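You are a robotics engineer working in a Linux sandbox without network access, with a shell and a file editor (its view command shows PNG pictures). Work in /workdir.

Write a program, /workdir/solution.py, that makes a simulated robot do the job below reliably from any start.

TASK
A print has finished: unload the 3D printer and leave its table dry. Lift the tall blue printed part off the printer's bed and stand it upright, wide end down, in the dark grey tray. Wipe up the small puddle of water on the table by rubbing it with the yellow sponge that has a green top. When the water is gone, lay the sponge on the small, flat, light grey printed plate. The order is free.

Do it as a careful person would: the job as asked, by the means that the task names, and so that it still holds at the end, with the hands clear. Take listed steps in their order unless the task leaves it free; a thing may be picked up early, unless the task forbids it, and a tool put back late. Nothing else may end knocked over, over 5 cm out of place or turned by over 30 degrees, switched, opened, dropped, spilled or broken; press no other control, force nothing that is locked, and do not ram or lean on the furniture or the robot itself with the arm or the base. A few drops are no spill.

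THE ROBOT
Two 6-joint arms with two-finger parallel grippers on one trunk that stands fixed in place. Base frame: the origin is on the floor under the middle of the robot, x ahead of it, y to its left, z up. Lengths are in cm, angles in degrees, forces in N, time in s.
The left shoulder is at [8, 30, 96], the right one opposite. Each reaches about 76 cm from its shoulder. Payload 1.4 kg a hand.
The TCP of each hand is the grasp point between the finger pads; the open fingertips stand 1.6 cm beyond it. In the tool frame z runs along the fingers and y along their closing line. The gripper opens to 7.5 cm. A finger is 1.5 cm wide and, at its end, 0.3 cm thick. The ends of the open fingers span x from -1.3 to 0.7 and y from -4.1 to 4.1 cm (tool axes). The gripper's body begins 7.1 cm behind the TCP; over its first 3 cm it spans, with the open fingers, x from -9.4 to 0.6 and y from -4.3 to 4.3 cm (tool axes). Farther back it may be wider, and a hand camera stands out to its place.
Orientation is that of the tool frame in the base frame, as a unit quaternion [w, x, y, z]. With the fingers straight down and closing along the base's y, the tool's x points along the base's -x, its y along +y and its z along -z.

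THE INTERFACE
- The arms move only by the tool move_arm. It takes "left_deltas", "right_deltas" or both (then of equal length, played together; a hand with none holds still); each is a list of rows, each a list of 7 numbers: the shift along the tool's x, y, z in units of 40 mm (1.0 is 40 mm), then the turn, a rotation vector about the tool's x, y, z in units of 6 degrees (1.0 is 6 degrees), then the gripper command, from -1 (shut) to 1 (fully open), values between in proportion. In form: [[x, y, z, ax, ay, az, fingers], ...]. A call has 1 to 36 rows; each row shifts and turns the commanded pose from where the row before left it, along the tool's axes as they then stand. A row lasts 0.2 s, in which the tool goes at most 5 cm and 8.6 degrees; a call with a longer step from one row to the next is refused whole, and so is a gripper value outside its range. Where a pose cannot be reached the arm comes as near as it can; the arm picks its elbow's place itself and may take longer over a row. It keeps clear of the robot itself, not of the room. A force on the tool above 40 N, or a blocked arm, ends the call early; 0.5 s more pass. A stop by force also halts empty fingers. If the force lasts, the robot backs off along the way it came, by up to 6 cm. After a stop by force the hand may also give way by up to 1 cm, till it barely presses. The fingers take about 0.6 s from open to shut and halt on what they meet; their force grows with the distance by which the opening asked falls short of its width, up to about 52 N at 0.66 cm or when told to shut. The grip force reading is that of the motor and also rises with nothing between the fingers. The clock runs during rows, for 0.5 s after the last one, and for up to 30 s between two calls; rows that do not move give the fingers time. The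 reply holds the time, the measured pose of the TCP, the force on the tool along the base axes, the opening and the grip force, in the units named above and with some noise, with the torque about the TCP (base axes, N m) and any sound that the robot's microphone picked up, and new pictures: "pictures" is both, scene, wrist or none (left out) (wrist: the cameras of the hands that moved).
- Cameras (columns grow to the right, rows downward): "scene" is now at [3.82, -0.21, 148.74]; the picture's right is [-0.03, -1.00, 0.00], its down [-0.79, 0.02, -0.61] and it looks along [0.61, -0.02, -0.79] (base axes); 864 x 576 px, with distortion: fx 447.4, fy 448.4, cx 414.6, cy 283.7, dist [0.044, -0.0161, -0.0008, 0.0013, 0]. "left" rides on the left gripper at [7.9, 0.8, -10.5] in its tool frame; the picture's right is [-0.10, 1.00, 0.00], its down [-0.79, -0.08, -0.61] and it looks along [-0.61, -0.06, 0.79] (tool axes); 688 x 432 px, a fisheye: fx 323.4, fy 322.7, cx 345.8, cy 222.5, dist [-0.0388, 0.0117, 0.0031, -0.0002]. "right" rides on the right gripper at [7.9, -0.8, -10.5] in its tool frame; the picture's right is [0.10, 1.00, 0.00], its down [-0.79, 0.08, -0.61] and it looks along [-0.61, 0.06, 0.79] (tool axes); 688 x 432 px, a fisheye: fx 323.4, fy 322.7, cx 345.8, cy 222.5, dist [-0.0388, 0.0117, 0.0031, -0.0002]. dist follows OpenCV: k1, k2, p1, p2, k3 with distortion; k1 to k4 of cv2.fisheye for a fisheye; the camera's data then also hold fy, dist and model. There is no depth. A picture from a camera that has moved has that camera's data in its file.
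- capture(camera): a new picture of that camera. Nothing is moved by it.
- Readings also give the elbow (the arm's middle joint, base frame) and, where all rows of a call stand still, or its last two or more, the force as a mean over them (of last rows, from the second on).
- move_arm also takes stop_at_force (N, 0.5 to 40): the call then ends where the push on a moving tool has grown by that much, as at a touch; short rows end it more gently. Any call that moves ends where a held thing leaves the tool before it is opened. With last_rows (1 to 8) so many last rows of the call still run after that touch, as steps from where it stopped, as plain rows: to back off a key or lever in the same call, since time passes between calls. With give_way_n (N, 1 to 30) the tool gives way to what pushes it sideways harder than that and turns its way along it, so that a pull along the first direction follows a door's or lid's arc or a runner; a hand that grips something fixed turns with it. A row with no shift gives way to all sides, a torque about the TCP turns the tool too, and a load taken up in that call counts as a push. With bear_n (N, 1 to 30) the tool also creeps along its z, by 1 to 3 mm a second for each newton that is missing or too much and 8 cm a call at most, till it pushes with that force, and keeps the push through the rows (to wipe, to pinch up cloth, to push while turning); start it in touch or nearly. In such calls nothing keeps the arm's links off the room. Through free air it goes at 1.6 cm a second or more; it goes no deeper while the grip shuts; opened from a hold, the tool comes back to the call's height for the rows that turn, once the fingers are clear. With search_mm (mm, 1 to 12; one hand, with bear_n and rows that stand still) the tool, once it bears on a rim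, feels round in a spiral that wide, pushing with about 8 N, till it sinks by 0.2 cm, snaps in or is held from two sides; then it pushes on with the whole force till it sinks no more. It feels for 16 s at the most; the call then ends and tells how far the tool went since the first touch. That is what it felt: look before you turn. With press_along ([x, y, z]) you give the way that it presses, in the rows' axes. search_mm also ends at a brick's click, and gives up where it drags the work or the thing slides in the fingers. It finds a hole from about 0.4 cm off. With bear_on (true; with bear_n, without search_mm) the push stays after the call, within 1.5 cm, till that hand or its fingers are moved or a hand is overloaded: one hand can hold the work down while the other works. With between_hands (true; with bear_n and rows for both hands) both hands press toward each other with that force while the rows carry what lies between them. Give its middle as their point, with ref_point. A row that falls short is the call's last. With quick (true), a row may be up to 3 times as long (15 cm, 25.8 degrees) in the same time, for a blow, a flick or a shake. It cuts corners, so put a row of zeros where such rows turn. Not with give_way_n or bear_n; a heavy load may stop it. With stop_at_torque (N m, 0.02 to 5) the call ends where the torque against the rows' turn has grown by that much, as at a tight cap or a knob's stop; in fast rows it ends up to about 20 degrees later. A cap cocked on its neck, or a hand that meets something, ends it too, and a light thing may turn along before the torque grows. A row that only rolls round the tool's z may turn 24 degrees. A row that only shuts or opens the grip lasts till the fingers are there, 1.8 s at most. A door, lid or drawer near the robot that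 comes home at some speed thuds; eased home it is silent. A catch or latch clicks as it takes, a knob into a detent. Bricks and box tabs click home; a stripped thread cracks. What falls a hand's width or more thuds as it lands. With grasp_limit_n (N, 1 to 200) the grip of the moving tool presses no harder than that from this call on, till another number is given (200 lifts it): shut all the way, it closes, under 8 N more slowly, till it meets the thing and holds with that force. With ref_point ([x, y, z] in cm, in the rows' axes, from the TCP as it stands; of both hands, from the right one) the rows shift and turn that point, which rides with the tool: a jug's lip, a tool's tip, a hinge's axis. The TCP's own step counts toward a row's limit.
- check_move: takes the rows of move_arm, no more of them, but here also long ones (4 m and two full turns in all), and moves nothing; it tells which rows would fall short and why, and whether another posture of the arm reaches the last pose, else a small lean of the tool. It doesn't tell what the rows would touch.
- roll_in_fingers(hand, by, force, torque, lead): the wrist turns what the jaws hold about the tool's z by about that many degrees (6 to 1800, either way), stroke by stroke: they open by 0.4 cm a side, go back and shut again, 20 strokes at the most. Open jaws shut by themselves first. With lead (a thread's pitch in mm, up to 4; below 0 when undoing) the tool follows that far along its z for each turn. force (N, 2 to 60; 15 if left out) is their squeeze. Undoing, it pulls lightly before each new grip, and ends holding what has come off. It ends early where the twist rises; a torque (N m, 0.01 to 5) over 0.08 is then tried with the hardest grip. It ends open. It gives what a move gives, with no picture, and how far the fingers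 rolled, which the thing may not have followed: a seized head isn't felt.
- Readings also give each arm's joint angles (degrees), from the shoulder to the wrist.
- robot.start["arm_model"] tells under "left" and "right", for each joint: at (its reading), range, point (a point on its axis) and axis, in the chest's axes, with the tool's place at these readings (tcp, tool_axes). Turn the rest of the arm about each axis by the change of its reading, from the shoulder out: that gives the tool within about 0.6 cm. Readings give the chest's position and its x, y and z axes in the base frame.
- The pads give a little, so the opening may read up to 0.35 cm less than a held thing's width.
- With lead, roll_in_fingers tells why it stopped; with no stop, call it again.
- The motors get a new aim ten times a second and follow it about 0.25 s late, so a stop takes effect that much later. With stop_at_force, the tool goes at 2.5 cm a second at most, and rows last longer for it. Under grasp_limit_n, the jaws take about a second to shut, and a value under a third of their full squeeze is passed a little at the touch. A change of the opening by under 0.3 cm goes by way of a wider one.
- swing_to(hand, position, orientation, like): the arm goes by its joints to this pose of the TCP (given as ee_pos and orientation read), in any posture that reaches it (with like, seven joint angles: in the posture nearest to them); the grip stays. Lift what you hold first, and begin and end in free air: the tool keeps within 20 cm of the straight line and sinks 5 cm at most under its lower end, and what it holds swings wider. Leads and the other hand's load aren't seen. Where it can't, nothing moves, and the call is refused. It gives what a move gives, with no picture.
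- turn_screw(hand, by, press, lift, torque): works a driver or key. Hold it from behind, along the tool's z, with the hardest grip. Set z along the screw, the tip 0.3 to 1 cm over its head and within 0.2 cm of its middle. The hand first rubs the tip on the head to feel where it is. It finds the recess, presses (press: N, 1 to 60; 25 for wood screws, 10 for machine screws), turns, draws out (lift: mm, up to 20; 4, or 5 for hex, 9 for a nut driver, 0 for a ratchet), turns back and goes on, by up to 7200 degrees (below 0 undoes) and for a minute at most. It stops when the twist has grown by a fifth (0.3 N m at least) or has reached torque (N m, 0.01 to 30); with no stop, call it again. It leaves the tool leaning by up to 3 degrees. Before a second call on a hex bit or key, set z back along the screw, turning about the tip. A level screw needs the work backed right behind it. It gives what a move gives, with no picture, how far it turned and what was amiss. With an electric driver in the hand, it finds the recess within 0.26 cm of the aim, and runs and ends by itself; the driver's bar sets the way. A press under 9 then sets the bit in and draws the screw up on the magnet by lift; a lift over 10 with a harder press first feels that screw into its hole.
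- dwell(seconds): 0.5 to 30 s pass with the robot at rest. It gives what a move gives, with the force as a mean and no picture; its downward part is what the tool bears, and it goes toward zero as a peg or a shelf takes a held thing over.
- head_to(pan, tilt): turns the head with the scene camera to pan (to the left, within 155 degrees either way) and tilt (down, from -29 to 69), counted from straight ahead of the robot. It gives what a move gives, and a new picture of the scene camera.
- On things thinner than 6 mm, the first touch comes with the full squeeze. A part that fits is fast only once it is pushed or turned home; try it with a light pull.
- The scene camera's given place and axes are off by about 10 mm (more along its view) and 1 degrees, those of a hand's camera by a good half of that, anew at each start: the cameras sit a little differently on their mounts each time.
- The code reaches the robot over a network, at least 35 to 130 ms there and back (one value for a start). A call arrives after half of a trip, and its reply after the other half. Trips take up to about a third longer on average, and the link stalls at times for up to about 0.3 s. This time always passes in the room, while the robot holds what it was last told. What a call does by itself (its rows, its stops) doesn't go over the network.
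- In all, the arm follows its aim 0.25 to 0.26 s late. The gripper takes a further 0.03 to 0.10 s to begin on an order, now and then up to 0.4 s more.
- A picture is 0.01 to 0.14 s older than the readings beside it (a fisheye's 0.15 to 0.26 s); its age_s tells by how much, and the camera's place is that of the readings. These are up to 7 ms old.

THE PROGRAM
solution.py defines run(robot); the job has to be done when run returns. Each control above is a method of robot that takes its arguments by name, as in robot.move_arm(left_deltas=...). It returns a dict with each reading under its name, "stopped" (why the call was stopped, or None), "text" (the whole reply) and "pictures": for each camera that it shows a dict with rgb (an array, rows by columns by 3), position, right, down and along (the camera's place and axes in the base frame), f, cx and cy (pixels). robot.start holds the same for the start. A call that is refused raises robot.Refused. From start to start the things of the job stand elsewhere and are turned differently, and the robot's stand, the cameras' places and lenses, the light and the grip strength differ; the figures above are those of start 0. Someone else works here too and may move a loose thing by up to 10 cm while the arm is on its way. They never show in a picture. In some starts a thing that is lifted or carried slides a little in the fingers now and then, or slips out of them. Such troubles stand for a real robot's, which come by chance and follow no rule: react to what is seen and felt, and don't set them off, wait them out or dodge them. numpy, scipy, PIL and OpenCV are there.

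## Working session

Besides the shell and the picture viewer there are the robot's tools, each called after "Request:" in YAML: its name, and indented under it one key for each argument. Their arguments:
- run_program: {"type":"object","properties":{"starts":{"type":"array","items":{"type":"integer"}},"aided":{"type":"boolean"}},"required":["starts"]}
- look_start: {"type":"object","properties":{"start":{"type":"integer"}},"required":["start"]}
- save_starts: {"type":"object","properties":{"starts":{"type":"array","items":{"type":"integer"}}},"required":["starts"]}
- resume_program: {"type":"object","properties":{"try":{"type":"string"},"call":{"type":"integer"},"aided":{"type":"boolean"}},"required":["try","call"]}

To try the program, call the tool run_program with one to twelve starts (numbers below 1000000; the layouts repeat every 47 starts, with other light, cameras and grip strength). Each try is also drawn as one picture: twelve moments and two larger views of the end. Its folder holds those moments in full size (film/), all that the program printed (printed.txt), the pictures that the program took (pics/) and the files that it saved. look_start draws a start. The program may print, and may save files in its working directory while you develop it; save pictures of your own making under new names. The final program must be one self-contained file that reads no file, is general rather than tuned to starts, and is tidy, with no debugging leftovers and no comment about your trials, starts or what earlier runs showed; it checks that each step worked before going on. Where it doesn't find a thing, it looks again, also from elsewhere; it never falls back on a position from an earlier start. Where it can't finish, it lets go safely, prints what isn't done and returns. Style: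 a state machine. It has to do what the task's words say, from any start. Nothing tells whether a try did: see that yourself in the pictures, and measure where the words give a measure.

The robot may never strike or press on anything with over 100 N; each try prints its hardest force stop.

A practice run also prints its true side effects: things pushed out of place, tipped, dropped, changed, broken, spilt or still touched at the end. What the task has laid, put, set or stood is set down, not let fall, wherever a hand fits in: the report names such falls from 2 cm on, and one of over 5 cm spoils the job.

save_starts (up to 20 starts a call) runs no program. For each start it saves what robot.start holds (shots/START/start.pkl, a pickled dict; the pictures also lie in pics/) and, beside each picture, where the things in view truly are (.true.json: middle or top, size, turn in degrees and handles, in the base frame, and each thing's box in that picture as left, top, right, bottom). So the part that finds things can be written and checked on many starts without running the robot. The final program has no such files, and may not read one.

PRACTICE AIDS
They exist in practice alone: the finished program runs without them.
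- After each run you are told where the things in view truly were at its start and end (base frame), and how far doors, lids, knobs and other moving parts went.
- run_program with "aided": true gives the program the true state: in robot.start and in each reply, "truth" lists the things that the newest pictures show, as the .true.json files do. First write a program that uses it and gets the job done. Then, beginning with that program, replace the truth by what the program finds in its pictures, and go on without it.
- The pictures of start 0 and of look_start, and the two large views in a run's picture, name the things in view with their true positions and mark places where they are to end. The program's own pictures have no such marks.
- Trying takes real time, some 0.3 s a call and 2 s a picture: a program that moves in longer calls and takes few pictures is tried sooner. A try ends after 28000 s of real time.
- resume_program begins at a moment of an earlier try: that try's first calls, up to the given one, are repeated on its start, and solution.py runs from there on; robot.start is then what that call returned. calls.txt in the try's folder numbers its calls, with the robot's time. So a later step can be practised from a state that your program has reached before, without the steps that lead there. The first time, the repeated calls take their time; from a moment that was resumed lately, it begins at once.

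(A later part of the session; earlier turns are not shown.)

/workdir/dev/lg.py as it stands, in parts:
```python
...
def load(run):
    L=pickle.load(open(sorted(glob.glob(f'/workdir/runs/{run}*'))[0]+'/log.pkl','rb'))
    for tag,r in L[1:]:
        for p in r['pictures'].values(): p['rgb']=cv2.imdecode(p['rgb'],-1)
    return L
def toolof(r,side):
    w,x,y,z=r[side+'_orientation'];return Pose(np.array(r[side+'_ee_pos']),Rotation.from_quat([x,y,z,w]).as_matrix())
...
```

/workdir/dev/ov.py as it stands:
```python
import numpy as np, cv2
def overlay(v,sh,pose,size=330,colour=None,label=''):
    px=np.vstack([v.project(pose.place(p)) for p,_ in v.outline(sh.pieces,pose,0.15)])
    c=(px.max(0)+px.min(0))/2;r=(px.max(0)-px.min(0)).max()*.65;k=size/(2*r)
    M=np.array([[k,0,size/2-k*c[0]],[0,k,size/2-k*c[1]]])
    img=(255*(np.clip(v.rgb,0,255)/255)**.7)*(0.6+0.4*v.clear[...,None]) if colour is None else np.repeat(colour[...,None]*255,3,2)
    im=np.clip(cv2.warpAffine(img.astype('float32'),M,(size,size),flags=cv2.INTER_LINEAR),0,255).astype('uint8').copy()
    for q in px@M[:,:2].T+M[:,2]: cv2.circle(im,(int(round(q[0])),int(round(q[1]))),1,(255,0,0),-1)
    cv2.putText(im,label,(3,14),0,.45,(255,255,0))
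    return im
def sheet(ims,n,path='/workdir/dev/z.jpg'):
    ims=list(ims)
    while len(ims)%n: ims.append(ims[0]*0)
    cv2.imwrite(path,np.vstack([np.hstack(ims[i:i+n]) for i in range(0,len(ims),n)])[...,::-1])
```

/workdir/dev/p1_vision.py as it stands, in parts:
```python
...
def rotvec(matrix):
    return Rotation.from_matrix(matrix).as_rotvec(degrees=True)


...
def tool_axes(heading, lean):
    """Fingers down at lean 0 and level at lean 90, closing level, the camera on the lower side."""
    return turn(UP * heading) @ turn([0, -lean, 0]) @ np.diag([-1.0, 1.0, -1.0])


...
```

Request:
run_program:
  starts: [4,22,20,31,32,33,34,35]
  aided: true

```text
start 4: the program ran to its end; ended at 481 s after 288 calls; force stops 0; side effects: none; picture: runs/015_start4/film.png
truly, at the start (base frame, cm): blue printed part middle [81.0, 23.9, 105.8], turned -90.0 degrees; finished parts tray middle [63.4, 1.9, 91.4], turned -63.0 degrees; sponge middle [39.9, -32.0, 91.6]; grey printed plate middle [45.4, -10.1, 90.7], turned -113.0 degrees; hex key middle [65.0, 34.0, 90.2], turned -78.0 degrees; pliers middle [47.2, 59.9, 90.8], turned -90.0 degrees
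truly, at the end (base frame, cm): blue printed part middle [81.3, 23.9, 105.8], turned -90.0 degrees; finished parts tray middle [63.4, 1.9, 91.4], turned -63.0 degrees; sponge middle [45.6, -10.8, 93.0]; grey printed plate middle [45.5, -10.0, 90.7], turned -113.0 degrees; pliers middle [47.2, 59.9, 90.8], turned -90.0 degrees
truly, parts that move: print bed slides from 0 (shut) to 170 (open) mm: 170 at the start, 167.6 to 170 on the way, 167.6 at the end; head cable chain slides from 0 (shut) to 55 (open) mm: 0 at the start, 0 to 0 on the way, 0 at the end; print key slides from 0 (shut) to 3 (open) mm: -0 at the start, -0 to -0 on the way, -0 at the end; heat key slides from 0 (shut) to 3 (open) mm: -0 at the start, -0 to -0 on the way, -0 at the end; printer gantry slides from 0 (shut) to 168 (open) mm: 0 at the start, 0 to 0.2 on the way, 0.2 at the end; bed key slides from 0 (shut) to 3 (open) mm: -0 at the start, -0 to -0 on the way, -0 at the end; printer power switch turns from -14 (shut) to 14 (open) degrees: 14 at the start, 14 to 14 on the way, 14 at the end; stop key slides from 0 (shut) to 3 (open) mm: -0 at the start, -0 to -0 on the way, -0 at the end
blue p [-11.5  25.9  14.4] 0; sponge [0.7 0.4 2.3] ; PREPARE SURVEY APPROACH_PART GRASP_PART 
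GRASP_PART failed: the left arm stopped: stopped in row 6 (left hand): the arm was blocked; the commanded pose is now the measured one
 RECOVER 
RECOVER failed: the left arm stopped: stopped in row 4 (left hand): the arm was blocked; the commanded pose is now the measured one
 RECOVER 
RECOVER failed: the left arm stopped: stopped in row 7 (left hand): the arm was blocked (hand on something outside); the commanded pose is now the measured one
 RECOVER SURVEY APPROACH_PART GRASP_PART 
GRASP_PART failed: the left hand did not get to its place
 RECOVER 
RECOVER failed: the left arm stopped: stopped in row 8 (left hand): the arm was blocked; the commanded pose is now the measured one
 RECOVER SURVEY APPROACH_PART GRASP_PART 
GRASP_PART failed: the left hand did not get to its place
 RECOVER 
RECOVER failed: the left arm stopped: stopped in row 8 (left hand): the arm was blocked; the commanded pose is now the measured one
 RECOVER SURVEY APPROACH_PART GRASP_PART 
GRASP_PART failed: the left hand did not get to its place
 RECOVER 
RECOVER failed: the left arm stopped: stopped in row 7 (left hand): the arm was blocked; the commanded pose is now the measured one
 RECOVER SURVEY APPROACH_PART GRASP_PART 
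GRASP_PART failed: the left hand did not get to its place
 RECOVER 
RECOVER failed: the left arm stopped: stopped in row 8 (left hand): the arm was blocked; the commanded pose is now the measured one
 RECOVER SURVEY APPROACH_PART GRASP_PART 
GRASP_PART failed: the left arm stopped: stopped in row 11 (left hand): the arm was blocked; the commanded pose is now the measured one
 RECOVER SURVEY sponge-ok 
Not done: the blue part does not stand in the tray.

start 22: the program ran to its end; ended at 162 s after 103 calls; force stops 0; side effects: none; picture: runs/015_start22/film.png
truly, at the start (base frame, cm): blue printed part middle [76.0, 18.9, 105.8], turned -90.0 degrees; finished parts tray middle [56.4, 6.4, 91.4], turned 129.0 degrees; sponge middle [42.8, -51.1, 91.6]; grey printed plate middle [35.7, -14.7, 90.7], turned -144.0 degrees; pliers middle [42.2, 54.9, 90.8], turned -90.0 degrees; hex key middle [60.0, 29.0, 90.2], turned -78.0 degrees; printed test cube middle [63.5, 46.0, 91.0], turned 21.0 degrees; scrap tub middle [63.0, -42.0, 93.5], turned -90.0 degrees; printed gear middle [60.0, 55.0, 90.8], turned -90.0 degrees
truly, at the end (base frame, cm): blue printed part middle [56.1, 7.8, 97.3], turned -110.0 degrees; finished parts tray middle [56.4, 6.4, 91.4], turned 129.0 degrees; sponge middle [35.9, -14.5, 93.0]; grey printed plate middle [35.8, -14.6, 90.7], turned -144.0 degrees; pliers middle [42.2, 54.9, 90.8], turned -90.0 degrees; printed gear middle [60.0, 55.0, 90.8], turned -90.0 degrees; bed cleaner spray trigger middle [60.5, -71.7, 108.0], turned to -0.0 degrees (shut 0.0, open 20.0); failed print middle [59.1, 72.2, 91.3], turned -16.0 degrees; bed cleaner spray middle [62.0, -69.0, 101.2], turned 60.0 degrees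; scrap tub middle [63.0, -42.0, 93.5], turned -90.0 degrees
truly, parts that move: bed cleaner spray trigger turns from 0 (shut) to 20 (open) degrees: -0 at the start, -0 to -0 on the way, -0 at the end; head cable chain slides from 0 (shut) to 55 (open) mm: 0 at the start, 0 to 0 on the way, 0 at the end; print bed slides from 0 (shut) to 170 (open) mm: 170 at the start, 170 to 170 on the way, 170 at the end; printer gantry slides from 0 (shut) to 168 (open) mm: 0 at the start, 0 to 0.1 on the way, 0.1 at the end; print key slides from 0 (shut) to 3 (open) mm: -0 at the start, -0 to -0 on the way, -0 at the end; heat key slides from 0 (shut) to 3 (open) mm: -0 at the start, -0 to -0 on the way, -0 at the end; bed key slides from 0 (shut) to 3 (open) mm: -0 at the start, -0 to -0 on the way, -0 at the end; bed cable chain slides from 0 (shut) to 85 (open) mm: 85 at the start, 85 to 85 on the way, 85 at the end
blue p [ 1.3 -0.6  5.9] 0; sponge [-0.1 -0.   2.3] ; part-ok sponge-ok 
The job is done.

start 20: the program ran to its end; ended at 183 s after 113 calls; force stops 0; side effects: none; picture: runs/015_start20/film.png
truly, at the start (base frame, cm): blue printed part middle [81.0, 28.9, 105.8], turned -90.0 degrees; finished parts tray middle [62.0, 14.1, 91.4], turned 166.0 degrees; sponge middle [56.2, -34.3, 91.6]; grey printed plate middle [42.5, -0.9, 90.7], turned 24.0 degrees; hex key middle [65.0, 39.0, 90.2], turned -78.0 degrees; scrap tub middle [68.0, -32.0, 93.5], turned -90.0 degrees; pliers middle [47.2, 64.9, 90.8], turned -90.0 degrees
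truly, at the end (base frame, cm): blue printed part middle [59.2, 14.7, 97.3], turned -104.0 degrees; finished parts tray middle [62.0, 14.1, 91.4], turned 166.0 degrees; sponge middle [42.8, -0.2, 93.0]; grey printed plate middle [42.7, -0.7, 90.7], turned 24.0 degrees; pliers middle [47.2, 64.9, 90.8], turned -90.0 degrees
truly, parts that move: bed cleaner spray trigger turns from 0 (shut) to 20 (open) degrees: -0 at the start, -0 to -0 on the way, -0 at the end; print bed slides from 0 (shut) to 170 (open) mm: 170 at the start, 170 to 170 on the way, 170 at the end; head cable chain slides from 0 (shut) to 55 (open) mm: 0 at the start, 0 to 0 on the way, 0 at the end; print key slides from 0 (shut) to 3 (open) mm: -0 at the start, -0 to -0 on the way, -0 at the end; heat key slides from 0 (shut) to 3 (open) mm: -0 at the start, -0 to -0 on the way, -0 at the end; printer gantry slides from 0 (shut) to 168 (open) mm: 0 at the start, 0 to 0.1 on the way, 0.1 at the end; bed key slides from 0 (shut) to 3 (open) mm: -0 at the start, -0 to -0 on the way, -0 at the end; printer power switch turns from -14 (shut) to 14 (open) degrees: 14 at the start, 14 to 14 on the way, 14 at the end
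blue p [2.9 0.1 5.9] 0; sponge [0.3 0.4 2.3] ; part-ok sponge-ok 
The job is done.

start 31: the program ran to its end; ended at 175 s after 107 calls; force stops 0; side effects: none; picture: runs/015_start31/film.png
truly, at the start (base frame, cm): blue printed part middle [76.0, 23.9, 105.8], turned -90.0 degrees; finished parts tray middle [61.1, 1.3, 91.4], turned 83.0 degrees; sponge middle [40.0, -43.9, 91.6]; grey printed plate middle [43.7, -2.7, 90.7], turned -78.0 degrees; hex key middle [60.0, 34.0, 90.2], turned -78.0 degrees; pliers middle [42.2, 59.9, 90.8], turned -90.0 degrees; printed test cube middle [63.5, 51.0, 91.0], turned 21.0 degrees; scrap tub middle [63.0, -37.0, 93.5], turned -90.0 degrees; bed cleaner spray trigger middle [60.5, -66.7, 108.0], turned to -0.0 degrees (shut 0.0, open 20.0); bed cleaner spray middle [62.0, -64.0, 101.2], turned 60.0 degrees; printed gear middle [60.0, 60.0, 90.8], turned -90.0 degrees
truly, at the end (base frame, cm): blue printed part middle [61.4, 1.5, 97.3], turned -123.0 degrees; finished parts tray middle [61.1, 1.3, 91.4], turned 83.0 degrees; sponge middle [44.3, -2.6, 93.0]; grey printed plate middle [43.7, -2.7, 90.7], turned -78.0 degrees; bed cleaner spray trigger middle [60.5, -66.7, 108.0], turned to -0.0 degrees (shut 0.0, open 20.0); bed cleaner spray middle [62.0, -64.0, 101.2], turned 60.0 degrees; printed test cube middle [63.5, 51.0, 91.0], turned 21.0 degrees
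truly, parts that move: bed cleaner spray trigger turns from 0 (shut) to 20 (open) degrees: -0 at the start, -0 to -0 on the way, -0 at the end; print bed slides from 0 (shut) to 170 (open) mm: 170 at the start, 170 to 170 on the way, 170 at the end; head cable chain slides from 0 (shut) to 55 (open) mm: 0 at the start, 0 to 0 on the way, 0 at the end; print key slides from 0 (shut) to 3 (open) mm: -0 at the start, -0 to -0 on the way, -0 at the end; heat key slides from 0 (shut) to 3 (open) mm: -0 at the start, -0 to -0 on the way, -0 at the end; bed key slides from 0 (shut) to 3 (open) mm: -0 at the start, -0 to -0 on the way, -0 at the end; printer power switch turns from -14 (shut) to 14 (open) degrees: 14 at the start, 14 to 14 on the way, 14 at the end; printer gantry slides from 0 (shut) to 168 (open) mm: 0 at the start, 0 to 0.1 on the way, 0.1 at the end
blue p [ 0.2 -0.3  5.9] 0; sponge [0.  0.6 2.3] ; part-ok sponge-ok 
The job is done.

start 32: the program ran to its end; ended at 222 s after 130 calls; force stops 0; side effects: none; picture: runs/015_start32/film.png
truly, at the start (base frame, cm): blue printed part middle [76.0, 33.9, 105.8], turned -90.0 degrees; finished parts tray middle [57.4, 13.8, 91.4], turned 171.0 degrees; sponge middle [47.8, -32.7, 91.6]; grey printed plate middle [39.9, 11.3, 90.7], turned -83.0 degrees; hex key middle [60.0, 44.0, 90.2], turned -78.0 degrees; bed cleaner spray trigger middle [60.5, -56.7, 108.0], turned to -0.0 degrees (shut 0.0, open 20.0); bed cleaner spray middle [62.0, -54.0, 101.2], turned 60.0 degrees; pliers middle [42.2, 69.9, 90.8], turned -90.0 degrees; scrap tub middle [63.0, -27.0, 93.5], turned -90.0 degrees; heat key middle [70.4, 9.3, 103.0], slid to -0.0 (shut 0.0, open 0.3)
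truly, at the end (base frame, cm): blue printed part middle [54.6, 14.3, 97.3], turned -123.0 degrees; finished parts tray middle [57.4, 13.8, 91.4], turned 171.0 degrees; sponge middle [40.1, 11.4, 93.0]; grey printed plate middle [39.9, 11.3, 90.7], turned -83.0 degrees; pliers middle [42.2, 69.9, 90.8], turned -90.0 degrees; bed cleaner spray trigger middle [60.5, -56.7, 108.0], turned to -0.0 degrees (shut 0.0, open 20.0); bed cleaner spray middle [62.0, -54.0, 101.2], turned 60.0 degrees; hex key middle [60.0, 44.0, 90.2], turned -78.0 degrees; printed gear middle [60.0, 70.0, 90.8], turned -90.0 degrees; printed test cube middle [63.5, 61.0, 91.0], turned 21.0 degrees
truly, parts that move: bed cleaner spray trigger turns from 0 (shut) to 20 (open) degrees: -0 at the start, -0 to -0 on the way, -0 at the end; heat key slides from 0 (shut) to 3 (open) mm: -0 at the start, -0 to -0 on the way, -0 at the end; bed key slides from 0 (shut) to 3 (open) mm: -0 at the start, -0 to -0 on the way, -0 at the end; print key slides from 0 (shut) to 3 (open) mm: -0 at the start, -0 to -0 on the way, -0 at the end; printer power switch turns from -14 (shut) to 14 (open) degrees: 14 at the start, 14 to 14 on the way, 14 at the end; print bed slides from 0 (shut) to 170 (open) mm: 170 at the start, 170 to 170 on the way, 170 at the end; head cable chain slides from 0 (shut) to 55 (open) mm: 0 at the start, 0 to 0 on the way, 0 at the end; stop key slides from 0 (shut) to 3 (open) mm: -0 at the start, -0 to -0 on the way, -0 at the end
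blue p [ 2.8 -0.1  5.9] 0; sponge [-0.1  0.2  2.3] ; PREPARE SURVEY APPROACH_PART GRASP_PART LIFT_PART 
LIFT_PART failed: the left arm stopped: stopped in row 6 (left hand): the held thing left the tool; the commanded pose is now the measured one
 RECOVER SURVEY APPROACH_PART GRASP_PART LIFT_PART SET_PART SURVEY GRASP_SPONGE CHECK_WATER WIPE CHECK_WATER LAY_SPONGE 
LAY_SPONGE failed: the hand camera does not see the plate
 RECOVER CHECK_WATER LAY_SPONGE SURVEY 
The job is done.

start 33: the program ran to its end; ended at 225 s after 133 calls; force stops 0; side effects: none; picture: runs/015_start33/film.png
truly, at the start (base frame, cm): blue printed part middle [76.0, 43.9, 105.8], turned -90.0 degrees; finished parts tray middle [57.4, 23.3, 91.4], turned 170.0 degrees; sponge middle [43.3, -18.1, 91.6]; grey printed plate middle [38.3, 8.4, 90.7], turned 19.0 degrees; bed cleaner spray trigger middle [60.5, -46.7, 108.0], turned to -0.0 degrees (shut 0.0, open 20.0); bed cleaner spray middle [62.0, -44.0, 101.2], turned 60.0 degrees; hex key middle [60.0, 54.0, 90.2], turned -78.0 degrees; heat key middle [70.4, 19.3, 103.0], slid to -0.0 (shut 0.0, open 0.3); print key middle [70.4, 19.3, 106.1], slid to -0.0 (shut 0.0, open 0.3); bed key middle [70.4, 19.3, 99.9], slid to -0.0 (shut 0.0, open 0.3); printer power switch middle [70.2, 19.3, 96.7], turned to 14.0 degrees (shut -14.0, open 14.0); feed key middle [70.4, 15.7, 103.0], slid to -0.0 (shut 0.0, open 0.3); stop key middle [70.4, 15.7, 106.1], slid to -0.0 (shut 0.0, open 0.3); home key middle [70.4, 15.7, 99.9], slid to -0.0 (shut 0.0, open 0.3)
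truly, at the end (base frame, cm): blue printed part middle [55.2, 24.2, 97.3], turned -118.0 degrees; finished parts tray middle [57.4, 23.3, 91.4], turned 170.0 degrees; sponge middle [38.0, 8.4, 93.0]; grey printed plate middle [38.4, 8.5, 90.7], turned 19.0 degrees; bed cleaner spray trigger middle [60.5, -46.7, 108.0], turned to -0.0 degrees (shut 0.0, open 20.0); hex key middle [60.0, 54.0, 90.2], turned -78.0 degrees; bed cleaner spray middle [62.0, -44.0, 101.2], turned 60.0 degrees
truly, parts that move: bed cleaner spray trigger turns from 0 (shut) to 20 (open) degrees: -0 at the start, -0 to -0 on the way, -0 at the end; heat key slides from 0 (shut) to 3 (open) mm: -0 at the start, -0 to -0 on the way, -0 at the end; print key slides from 0 (shut) to 3 (open) mm: -0 at the start, -0 to -0 on the way, -0 at the end; bed key slides from 0 (shut) to 3 (open) mm: -0 at the start, -0 to -0 on the way, -0 at the end; printer power switch turns from -14 (shut) to 14 (open) degrees: 14 at the start, 14 to 14 on the way, 14 at the end; feed key slides from 0 (shut) to 3 (open) mm: -0 at the start, -0 to -0 on the way, -0 at the end; stop key slides from 0 (shut) to 3 (open) mm: -0 at the start, -0 to -0 on the way, -0 at the end; home key slides from 0 (shut) to 3 (open) mm: -0 at the start, -0 to -0 on the way, -0 at the end
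blue p [ 2.3 -0.5  5.9] 0; sponge [-0.4  0.   2.3] ; part-ok GRASP_SPONGE 
GRASP_SPONGE failed: the fingers have no good hold of the sponge
 RECOVER SURVEY TIP_SPONGE 
MOVED sponge [44.4, -17.8, 93.3] -> [44.3, -13.1, 91.6] yaw None -> None at #71
 SURVEY sponge-ok 
The job is done.

start 34: the program ran to its end; ended at 171 s after 108 calls; force stops 0; side effects: none; picture: runs/015_start34/film.png
truly, at the start (base frame, cm): blue printed part middle [76.0, 33.9, 105.8], turned -90.0 degrees; finished parts tray middle [58.8, 10.7, 91.4], turned -63.0 degrees; sponge middle [51.2, -27.5, 91.6]; grey printed plate middle [39.0, 10.3, 90.7], turned -110.0 degrees; hex key middle [60.0, 44.0, 90.2], turned -78.0 degrees; bed cleaner spray trigger middle [60.5, -56.7, 108.0], turned to -0.0 degrees (shut 0.0, open 20.0); bed cleaner spray middle [62.0, -54.0, 101.2], turned 60.0 degrees; pliers middle [42.2, 69.9, 90.8], turned -90.0 degrees; heat key middle [70.4, 9.3, 103.0], slid to -0.0 (shut 0.0, open 0.3)
truly, at the end (base frame, cm): blue printed part middle [58.1, 14.3, 97.3], turned -143.0 degrees; finished parts tray middle [58.8, 10.7, 91.4], turned -63.0 degrees; sponge middle [39.2, 10.3, 93.0]; grey printed plate middle [39.1, 10.4, 90.7], turned -110.0 degrees; pliers middle [42.2, 69.9, 90.8], turned -90.0 degrees; bed cleaner spray trigger middle [60.5, -56.7, 108.0], turned to -0.0 degrees (shut 0.0, open 20.0); bed cleaner spray middle [62.0, -54.0, 101.2], turned 60.0 degrees; hex key middle [60.0, 44.0, 90.2], turned -78.0 degrees; printed gear middle [60.0, 70.0, 90.8], turned -90.0 degrees; printed test cube middle [63.5, 61.0, 91.0], turned 21.0 degrees
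truly, parts that move: bed cleaner spray trigger turns from 0 (shut) to 20 (open) degrees: -0 at the start, -0 to -0 on the way, -0 at the end; heat key slides from 0 (shut) to 3 (open) mm: -0 at the start, -0 to -0 on the way, -0 at the end; print key slides from 0 (shut) to 3 (open) mm: -0 at the start, -0 to -0 on the way, -0 at the end; bed key slides from 0 (shut) to 3 (open) mm: -0 at the start, -0 to -0 on the way, -0 at the end; printer power switch turns from -14 (shut) to 14 (open) degrees: 14 at the start, 14 to 14 on the way, 14 at the end; print bed slides from 0 (shut) to 170 (open) mm: 170 at the start, 170 to 170 on the way, 170 at the end; head cable chain slides from 0 (shut) to 55 (open) mm: 0 at the start, 0 to 0 on the way, 0 at the end; printer gantry slides from 0 (shut) to 168 (open) mm: 0 at the start, 0 to 0.1 on the way, 0.1 at the end
blue p [-3.5  1.   5.9] 0; sponge [0.1 0.1 2.3] ; part-ok sponge-ok 
The job is done.

start 35: the program ran to its end; ended at 170 s after 100 calls; force stops 0; side effects: none; picture: runs/015_start35/film.png
truly, at the start (base frame, cm): blue printed part middle [76.0, 33.9, 105.8], turned -90.0 degrees; finished parts tray middle [60.5, 26.5, 91.4], turned 76.0 degrees; sponge middle [51.9, -29.7, 91.6]; grey printed plate middle [38.2, 6.1, 90.7], turned 114.0 degrees; hex key middle [60.0, 44.0, 90.2], turned -78.0 degrees; bed cleaner spray trigger middle [60.5, -56.7, 108.0], turned to -0.0 degrees (shut 0.0, open 20.0); bed cleaner spray middle [62.0, -54.0, 101.2], turned 60.0 degrees; scrap tub middle [63.0, -27.0, 93.5], turned -90.0 degrees; pliers middle [42.2, 69.9, 90.8], turned -90.0 degrees; heat key middle [70.4, 9.3, 103.0], slid to -0.0 (shut 0.0, open 0.3); print key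 middle [70.4, 9.3, 106.1], slid to -0.0 (shut 0.0, open 0.3); bed key middle [70.4, 9.3, 99.9], slid to -0.0 (shut 0.0, open 0.3)
truly, at the end (base frame, cm): blue printed part middle [60.6, 27.0, 97.3], turned -107.0 degrees; finished parts tray middle [60.5, 26.5, 91.4], turned 76.0 degrees; sponge middle [37.8, 6.1, 93.0]; grey printed plate middle [38.2, 6.1, 90.7], turned 114.0 degrees; pliers middle [42.2, 69.9, 90.8], turned -90.0 degrees; bed cleaner spray trigger middle [60.5, -56.7, 108.0], turned to -0.0 degrees (shut 0.0, open 20.0); bed cleaner spray middle [62.0, -54.0, 101.2], turned 60.0 degrees; hex key middle [60.0, 44.0, 90.2], turned -78.0 degrees; printed gear middle [60.0, 70.0, 90.8], turned -90.0 degrees; printed test cube middle [63.5, 61.0, 91.0], turned 21.0 degrees
truly, parts that move: bed cleaner spray trigger turns from 0 (shut) to 20 (open) degrees: -0 at the start, -0 to -0 on the way, -0 at the end; heat key slides from 0 (shut) to 3 (open) mm: -0 at the start, -0 to -0 on the way, -0 at the end; print key slides from 0 (shut) to 3 (open) mm: -0 at the start, -0 to -0 on the way, -0 at the end; bed key slides from 0 (shut) to 3 (open) mm: -0 at the start, -0 to -0 on the way, -0 at the end; printer power switch turns from -14 (shut) to 14 (open) degrees: 14 at the start, 14 to 14 on the way, 14 at the end; print bed slides from 0 (shut) to 170 (open) mm: 170 at the start, 170 to 170 on the way, 170 at the end; head cable chain slides from 0 (shut) to 55 (open) mm: 0 at the start, 0 to 0 on the way, 0 at the end; printer gantry slides from 0 (shut) to 168 (open) mm: 0 at the start, 0 to 0.1 on the way, 0.1 at the end
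blue p [0.5 0.  5.9] 0; sponge [0.2 0.4 2.3] ; part-ok sponge-ok 
The job is done.
```

```bash
cd /workdir/dev; sed -n '/== APPROACH_PART/,/== SURVEY/p' ../runs/015_start4/trace.txt | cut -c1-170 | head -75; sed -n '/== GRASP_SPONGE/,/== SURVEY/p' ../runs/015_start33/trace.txt | cut -c1-170 | head -24
```

```text
== APPROACH_PART
  #11 t=17.6 l n=9 d=24.9 at=[ 34.07  33.46 103.09] hd=0 lean=40.1 w=7.5 F=[4.1, 0.3, 3.9]  
  #12 t=20.4 l n=11 d=31.4 at=[ 64.09  24.76 109.78] hd=-5 lean=87.4 w=7.5 F=[-2.7, 0.6, 1.0]  
  #13 t=21.2 l n=1 d=0.0 at=[ 64.09  24.7  109.8 ] hd=-5 lean=87.5 w=7.5 F=[-4.6, 0.7, -0.1] PIC 
    fit blue part hand: mid [ 82.13  23.53 102.1 ] yaw -0 tilt [-2.   3.8] agr 0.89/0.84 truth [81.0, 23.9, 105.8] -90.0 0
  #14 t=24.6 l n=13 d=9.9 at=[ 73.84  24.29 107.93] hd=-5 lean=99.1 w=7.5 F=[-9.0, 0.3, -0.3]  
  #15 t=25.4 l n=1 d=0.4 at=[ 73.86  24.5  108.28] hd=-5 lean=99.9 w=7.5 F=[-2.7, -0.1, 1.7]  
  #16 t=26.1 l n=1 d=0.7 at=[ 73.85  24.53 107.84] hd=-4 lean=99.7 w=7.5 F=[3.1, -0.1, 1.6]  
  #17 t=27.0 l n=1 d=0.0 at=[ 73.8   24.57 107.65] hd=-4 lean=99.4 w=7.5 F=[1.1, 0.2, 1.5] PIC 
    fit blue part hand: mid [ 82.56  23.48 102.81] yaw -0 tilt [-1.5  5.7] agr 0.93/1.00 truth [81.0, 23.9, 105.8] -90.0 0
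== GRASP_PART
  #18 t=29.9 l n=11 d=8.4 at=[ 82.18  23.58 106.96] hd=-5 lean=101.5 w=7.5 F=[-13.0, 1.4, 0.2]  
  #19 t=31.7 l n=6 d=0.0 at=[ 82.36  23.63 105.99] hd=-5 lean=101.1 w=7.5 F=[10.6, 0.0, -0.1]  
  #20 t=32.9 l n=3 d=2.0 at=[ 82.19  23.71 106.96] hd=-5 lean=102.3 w=7.5 F=[2.6, 1.0, -1.3]  
  #21 t=34.7 l n=6 d=0.0 at=[ 82.19  23.71 106.98] hd=-5 lean=102.3 w=7.5 F=[2.8, -0.5, -2.1]  
  #22 t=35.7 l n=2 d=1.0 at=[ 82.11  23.8  108.28] hd=-5 lean=103.0 w=7.5 F=[-10.1, 0.6, -1.8]  
  #23 t=37.5 l n=6 d=0.0 at=[ 82.05  23.72 108.83] hd=-5 lean=103.6 w=7.5 F=[7.5, -0.4, -0.6]  
  #24 t=38.5 l n=2 d=0.9 at=[ 81.87  23.7  108.88] hd=-5 lean=104.0 w=7.5 F=[-5.2, 0.6, -0.4]  
  #25 t=40.2 l n=6 d=0.0 at=[ 81.87  23.7  108.9 ] hd=-5 lean=104.0 w=7.5 F=[-4.9, 1.0, -0.5]  
  #26 t=41.0 l n=1 d=0.0 at=[ 81.87  23.7  108.91] hd=-5 lean=104.0 w=7.5 F=[-4.2, 0.4, -1.2] PIC 
    fit blue part hand: mid [ 83.41  23.22 103.58] yaw -0 tilt [-2.2  5.2] agr 0.87/1.00 truth [81.0, 23.9, 105.8] -90.0 0
  #27 t=42.5 l n=3 d=1.4 at=[ 82.85  23.49 107.55] hd=-5 lean=106.9 w=7.5 F=[2.5, -0.6, -0.6]  
  #28 t=44.3 l n=6 d=0.0 at=[ 82.42  23.53 110.16] hd=-5 lean=110.4 w=7.5 F=[-5.2, 1.2, 1.2]  
  #29 t=45.5 l n=3 d=2.2 at=[ 82.76  23.49 108.17] hd=-5 lean=108.1 w=7.5 F=[-5.4, 1.1, 2.7]  
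  #30 t=47.3 l n=6 d=0.0 at=[ 82.96  23.45 106.99] hd=-5 lean=106.8 w=7.5 F=[0.1, 0.3, 1.4]  
  #31 t=48.4 l n=2 d=1.0 at=[ 82.43  23.58 110.25] hd=-5 lean=110.1 w=7.5 F=[-3.8, 0.2, 3.1]  
  #32 t=50.2 l n=6 d=0.0 at=[ 82.96  23.5  106.84] hd=-5 lean=105.9 w=7.5 F=[-4.2, 0.5, 0.7]  
  #33 t=51.2 l n=2 d=1.2 at=[ 82.49  23.55 109.86] hd=-5 lean=110.3 w=7.5 F=[-3.6, 0.0, 3.0]  
  #34 t=53.0 l n=6 d=0.0 at=[ 82.98  23.55 106.61] hd=-5 lean=105.9 w=7.5 F=[-5.7, -0.4, 1.5]  
  #35 t=53.8 l n=1 d=0.0 at=[ 82.98  23.55 106.61] hd=-5 lean=105.9 w=7.5 F=[-4.9, 0.5, 1.7] PIC 
    fit blue part hand: NONE of 2 truth [81.0, 23.9, 105.8] -90.0 0
  #36 t=55.4 l n=4 d=2.9 at=[ 83.31  23.54 103.62] hd=-5 lean=102.3 w=7.5 F=[4.8, -0.7, -7.4]  
  #37 t=57.7 l n=6 d=0.0 at=[ 82.88  23.52 107.4 ] hd=-5 lean=106.4 w=7.5 F=[2.0, -0.8, -0.7]  stopped in row 6 (left hand): the arm was blocked; the commanded pose is no
GRASP_PART failed: the left arm stopped: stopped in row 6 (left hand): the arm was blocked; the commanded pose is now the measured one
== RECOVER
  #38 t=59.6 l n=4 d=0.0 at=[ 82.35  23.54 110.6 ] hd=-5 lean=110.2 w=7.5 F=[-0.5, 0.2, 2.0]  stopped in row 4 (left hand): the arm was blocked; the commanded pose is now
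RECOVER failed: the left arm stopped: stopped in row 4 (left hand): the arm was blocked; the commanded pose is now the measured one
== RECOVER
  #39 t=61.0 l n=4 d=0.0 at=[ 82.45  23.54 109.94] hd=-5 lean=109.2 w=7.5 F=[-0.1, 0.5, 2.8]  
  #40 t=63.5 l n=7 d=11.0 at=[ 70.92  24.54 110.52] hd=-5 lean=110.6 w=7.5 F=[-9.5, 0.3, 0.6]  stopped in row 7 (left hand): the arm was blocked (hand on something outsid
RECOVER failed: the left arm stopped: stopped in row 7 (left hand): the arm was blocked (hand on something outside); the commanded pose is now the measured one
== RECOVER
  #41 t=64.9 l n=4 d=0.0 at=[ 71.16  24.54 109.01] hd=-5 lean=108.3 w=7.5 F=[-9.1, 0.8, 0.2]  
  #42 t=66.9 l n=7 d=11.0 at=[ 61.07  25.43 108.28] hd=-5 lean=107.3 w=7.5 F=[5.7, 0.1, -0.8]  
  #43 t=69.5 l n=10 d=27.1 at=[ 33.64  32.94 102.73] hd=0 lean=40.1 w=7.5 F=[-1.3, -1.5, -4.8]  
== SURVEY
== APPROACH_PART
  #46 t=76.8 l n=9 d=25.1 at=[ 34.2   33.21 103.35] hd=1 lean=40.0 w=7.5 F=[-0.1, 0.8, 0.0]  
  #47 t=79.6 l n=11 d=31.4 at=[ 64.29  24.76 109.41] hd=-5 lean=87.1 w=7.5 F=[-7.1, 0.8, -0.3]  
  #48 t=80.4 l n=1 d=0.0 at=[ 64.29  24.77 109.41] hd=-5 lean=87.1 w=7.5 F=[-4.6, 0.3, -1.0] PIC 
    fit blue part hand: mid [ 82.4   23.5  102.08] yaw -0 tilt [-2.1  3.2] agr 0.89/0.77 truth [81.3, 23.9, 105.8] -90.0 0
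  #49 t=83.9 l n=13 d=9.8 at=[ 73.97  24.25 107.9 ] hd=-5 lean=100.4 w=7.5 F=[-3.9, 0.1, 1.6]  
  #50 t=84.7 l n=1 d=0.6 at=[ 73.96  24.39 108.26] hd=-5 lean=101.3 w=7.5 F=[0.2, 0.0, 2.3]  
  #51 t=85.7 l n=2 d=0.9 at=[ 73.95  24.46 107.55] hd=-4 lean=100.4 w=7.5 F=[0.1, -0.8, 0.8]  
  #52 t=86.5 l n=1 d=0.0 at=[ 73.95  24.46 107.54] hd=-4 lean=100.4 w=7.5 F=[0.0, -1.0, 2.3] PIC 
    fit blue part hand: mid [ 82.91  23.58 102.78] yaw -0 tilt [-1.6  5.6] agr 0.93/1.00 truth [81.3, 23.9, 105.8] -90.0 0
== GRASP_PART
  #53 t=89.5 l n=11 d=8.5 at=[ 82.64  23.72 105.82] hd=-5 lean=105.5 w=7.5 F=[-4.8, -0.5, -1.1]  
  #54 t=91.3 l n=6 d=0.0 at=[ 82.9   23.75 104.05] hd=-5 lean=104.5 w=7.5 F=[15.0, -1.7, -1.0]  
  #55 t=92.8 l n=5 d=3.9 at=[ 82.09  23.8  109.21] hd=-5 lean=109.3 w=7.5 F=[10.2, -1.0, -1.7]  
  #56 t=94.6 l n=6 d=0.0 at=[ 82.1   23.81 109.18] hd=-5 lean=109.2 w=7.5 F=[3.3, 0.3, -1.1]  
  #57 t=95.6 l n=2 d=1.3 at=[ 82.3   23.7  108.92] hd=-5 lean=108.7 w=7.5 F=[-5.5, -0.1, 0.8]  
  #58 t=97.4 l n=6 d=0.0 at=[ 82.31  23.8  109.08] hd=-5 lean=108.9 w=7.5 F=[5.5, 0.1, 1.4]  
  #59 t=98.4 l n=2 d=1.1 at=[ 82.33  23.82 108.49] hd=-5 lean=108.5 w=7.5 F=[0.9, -0.8, 0.7]  
  #60 t=100.2 l n=6 d=0.0 at=[ 82.34  23.83 108.46] hd=-5 lean=108.5 w=7.5 F=[-3.7, -0.1, 0.0]  
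  #61 t=101.1 l n=1 d=0.0 at=[ 82.34  23.83 108.46] hd=-5 lean=108.5 w=7.5 F=[-4.2, -0.2, -0.2] PIC 
    fit blue part hand: mid [ 84.2   23.18 103.61] yaw -0 tilt [-2.7  4.7] agr 0.80/0.49 truth [81.3, 23.9, 105.8] -90.0 0
  #62 t=102.4 l n=2 d=1.5 at=[ 83.16  23.75 105.48] hd=-5 lean=105.2 w=7.5 F=[2.9, -0.9, -2.7]  
  #63 t=104.2 l n=6 d=0.0 at=[ 82.73  23.76 108.56] hd=-5 lean=108.5 w=7.5 F=[-5.1, 0.9, 1.0]  
  #64 t=105.0 l n=1 d=0.7 at=[ 83.11  23.57 105.86] hd=-5 lean=106.0 w=7.5 F=[1.7, 0.4, -0.7]  
  #65 t=106.8 l n=6 d=0.0 at=[ 83.13  23.61 105.43] hd=-5 lean=105.9 w=7.5 F=[6.0, 0.1, -1.9]  
  #66 t=108.4 l n=4 d=2.5 at=[ 82.1   23.64 111.73] hd=-5 lean=112.1 w=7.5 F=[-3.8, 1.3, 1.1]  
  #67 t=110.2 l n=6 d=0.0 at=[ 82.25  23.58 110.94] hd=-5 lean=110.7 w=7.5 F=[-4.6, 1.0, 1.1]  
  #68 t=111.6 l n=4 d=3.1 at=[ 83.29  23.47 103.81] hd=-5 lean=103.9 w=7.5 F=[9.0, -0.6, -3.0]  
  #69 t=113.4 l n=6 d=0.0 at=[ 83.26  23.48 104.29] hd=-5 lean=104.7 w=7.5 F=[8.3, -0.1, -3.0]  
== GRASP_SPONGE
  #52 t=78.8 r n=13 d=38.8 at=[ 36.55 -18.71 101.33] hd=-0 lean=37.3 w=7.5 F=[-4.1, -3.1, -2.9]  
  #53 t=79.6 r n=1 d=0.0 at=[ 36.54 -18.61 101.26] hd=0 lean=37.3 w=7.5 F=[-2.3, -1.7, -2.4] PIC 
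    fit sponge hand: mid [ 42.96 -16.87  94.15] yaw -176 tilt [ 0.1 -2.2] agr 0.97/1.00 truth [43.3, -18.1, 91.6]  
  #54 t=81.7 r n=6 d=4.4 at=[ 39.64 -17.15  98.74] hd=3 lean=38.3 w=7.5 F=[-1.4, 0.0, 1.7]  
  #55 t=82.4 r n=1 d=0.0 at=[ 39.67 -17.14  98.75] hd=3 lean=38.4 w=7.5 F=[-2.2, -1.1, -0.3] PIC 
    fit sponge hand: mid [ 43.07 -16.96  93.76] yaw -176 tilt [-0.3 -2.8] agr 0.96/1.00 truth [43.3, -18.1, 91.6]  
  #56 t=84.7 r n=7 d=5.5 at=[ 42.53 -16.9   94.65] hd=4 lean=38.2 w=7.5 F=[-2.3, -1.2, 3.1]  
  #57 t=85.5 r n=1 d=0.5 at=[ 43.07 -16.74  93.98] hd=4 lean=38.1 w=7.5 F=[-0.9, 0.3, 0.9]  
  #58 t=86.2 r n=1 d=0.4 at=[ 43.04 -16.86  93.98] hd=4 lean=38.0 w=7.5 F=[0.0, 0.9, 0.4]  
  #59 t=87.0 r n=1 d=0.3 at=[ 42.93 -16.82  93.97] hd=4 lean=37.8 w=7.5 F=[3.6, 2.8, 0.8]  
  #60 t=92.3 r n=8 d=0.0 at=[ 42.91 -16.95  93.94] hd=4 lean=37.6 w=2.68 F=[0.9, 0.2, -0.7]  
  #61 t=93.9 r n=4 d=0.0 at=[ 42.89 -16.91  93.94] hd=4 lean=37.6 w=7.5 F=[2.3, 1.4, 0.1]  
GRASP_SPONGE failed: the fingers have no good hold of the sponge
== RECOVER
  #62 t=95.3 r n=4 d=0.0 at=[ 42.89 -16.91  93.94] hd=4 lean=37.6 w=7.5 F=[2.4, 0.3, -1.0]  
  #63 t=96.6 r n=4 d=7.0 at=[ 38.43 -17.33  99.21] hd=5 lean=36.9 w=7.5 F=[0.5, -1.1, -2.9]  
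== SURVEY
== GRASP_SPONGE
  #77 t=133.0 r n=16 d=46.4 at=[ 36.03 -12.73 101.49] hd=1 lean=37.5 w=7.5 F=[-3.6, -3.5, -3.2]  
  #78 t=133.7 r n=1 d=0.0 at=[ 36.03 -12.72 101.49] hd=1 lean=37.5 w=7.5 F=[-2.1, -3.0, -1.7] PIC 
    fit sponge hand: mid [ 43.74 -11.27  94.19] yaw -176 tilt [ 0.7 -1.6] agr 0.97/1.00 truth [44.3, -13.1, 91.6]  
  #79 t=136.0 r n=7 d=5.5 at=[ 40.57 -11.5   98.67] hd=3 lean=38.2 w=7.5 F=[-5.1, -3.0, -1.9]  
  #80 t=136.7 r n=1 d=0.0 at=[ 40.59 -11.5   98.66] hd=3 lean=38.2 w=7.5 F=[-3.7, -2.0, -1.5] PIC 
```

```bash
cd /workdir/dev; cat > t16.py <<'E'
from lg import *
L=load(sys.argv[1]);a,b=map(int,sys.argv[2:4])
for k in range(a,b+1):
    t,r=L[k];p=toolof(r,'right')
    print(k,t,p.at,rotvec(p.axes@tool_axes(0,38).T),r['right_width'],[(x['centre'],x.get('yaw'),x.get('tilt')) for x in r.get('truth') or [] if x['name']=='sponge'])
print([x for x in L[a][1]['truth']])
E
python3 t16.py 015_start33 53 64; grep -n "corr" ../runs/015_start33/trace.txt | head -2;  python3 lg.py 0.9 015_start33:53,55,78,80
```

```text
53 GRASP_SPONGE [ 36.54 -18.61 101.26] [-0.15  0.66  0.07] 7.5 [([43.3, -18.1, 91.6], None, None)]
54 GRASP_SPONGE [ 39.64 -17.15  98.74] [-0.32 -0.32  3.4 ] 7.5 [([43.3, -18.1, 91.6], None, None)]
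55 GRASP_SPONGE [ 39.67 -17.14  98.75] [-0.32 -0.43  3.4 ] 7.5 [([43.3, -18.1, 91.6], None, None)]
56 GRASP_SPONGE [ 42.53 -16.9   94.65] [-0.44 -0.21  4.09] 7.5 [([43.6, -18.4, 92.3], None, None)]
57 GRASP_SPONGE [ 43.07 -16.74  93.98] [ 0.28 -0.07  4.46] 7.5 [([44.4, -18.9, 93.3], None, None)]
58 GRASP_SPONGE [ 43.04 -16.86  93.98] [0.32 0.04 4.35] 7.5 [([44.4, -18.8, 93.3], None, None)]
59 GRASP_SPONGE [ 42.93 -16.82  93.97] [-0.01  0.15  4.24] 7.5 [([44.4, -18.8, 93.3], None, None)]
60 GRASP_SPONGE [ 42.91 -16.95  93.94] [-0.01  0.4   4.24] 2.68 [([44.4, -17.8, 93.3], None, None)]
61 GRASP_SPONGE [ 42.89 -16.91  93.94] [-0.01  0.4   4.24] 7.5 [([44.4, -17.8, 93.3], None, None)]
62 RECOVER [ 42.89 -16.91  93.94] [-0.01  0.4   4.24] 7.5 [([44.4, -17.8, 93.3], None, None)]
63 RECOVER [ 38.43 -17.33  99.21] [-0.23  1.13  4.53] 7.5 [([44.4, -17.8, 93.3], None, None)]
64 SURVEY [ 38.46 -17.24 101.9 ] [-0.23  1.13  4.53] 7.5 [([44.4, -17.8, 93.3], None, None)]
[{'name': 'blue printed part', 'centre': [55.2, 24.2, 97.3], 'size': [6.3, 6.3, 13.8], 'yaw': -118.0, 'tilt': 0, 'foot_top_z': [90.4, 104.2]}, {'name': 'finished parts tray', 'centre': [57.4, 23.3, 91.4], 'size': [20.0, 13.0, 2.8], 'yaw': 170.0, 'tilt': 0, 'foot_top_z': [90.0, 92.8]}, {'name': 'sponge', 'centre': [43.3, -18.1, 91.6], 'corners': [[47.8, -21.0, 90.3], [47.7, -15.0, 90.3], [38.8, -15.2, 91.7], [38.9, -21.2, 90.3]], 'top_z': 93.2}, {'name': 'grey printed plate', 'centre': [38.3, 8.4, 90.7], 'size': [11.0, 7.5, 1.4], 'yaw': 19.0, 'tilt': 0, 'foot_top_z': [90.0, 91.4]}, {'name': 'scrap tub', 'centre': [63.0, -17.0, 93.5], 'size': [9.4, 9.2, 7.0], 'yaw': -90.0, 'tilt': 0, 'foot_top_z': [90.0, 97.0]}, {'name': 'bed cleaner spray', 'centre': [62.0, -44.0, 101.2], 'size': [9.9, 5.2, 22.5], 'yaw': 60.0, 'tilt':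 0, 'foot_top_z': [90.0, 112.5]}, {'name': 'bed cleaner spray trigger', 'centre': [60.5, -46.7, 108.0], 'handles': [[60.1, -47.2, 107.5]], 'moves': 'turns', 'axis': [0.87, -0.5, 0.0], 'pivot': [60.7, -46.3, 110.3], 'now': -0.0, 'shut_open': [0.0, 20.0]}, {'name': 'hex key', 'centre': [60.0, 54.0, 90.2], 'size': [9.5, 3.6, 0.5], 'yaw': -78.0, 'tilt': 0, 'foot_top_z': [90.0, 90.5], 'handles': [[58.3, 54.6, 90.2]]}, {'name': 'bench scale tare button', 'centre': [74.9, -5.5, 91.9], 'handles': [[74.9, -5.5, 92.1]], 'moves': 'slides', 'axis': [0.0, 0.0, -1.0], 'now': -0.0, 'shut_open': [0.0, 0.2]}, {'name': 'sanding block', 'centre': [80.0, -15.5, 91.5], 'size': [11.0, 6.2, 3.0], 'yaw': -6.0, 'tilt': 0, 'foot_top_z': [90.0, 93.0]}]
9:    corr [array([-0.44, -0.59,  0.72]), array([-0.12,  0.63, -1.13])]
19:    water (array([51.46,  0.51, 90.  ]), 26.8125) ['the blue part does not stand in the tray', 'the table is still wet', 'the sponge does not lie on the plate'] headcorr [0. 0. 0.] [0. 0. 0.]
```

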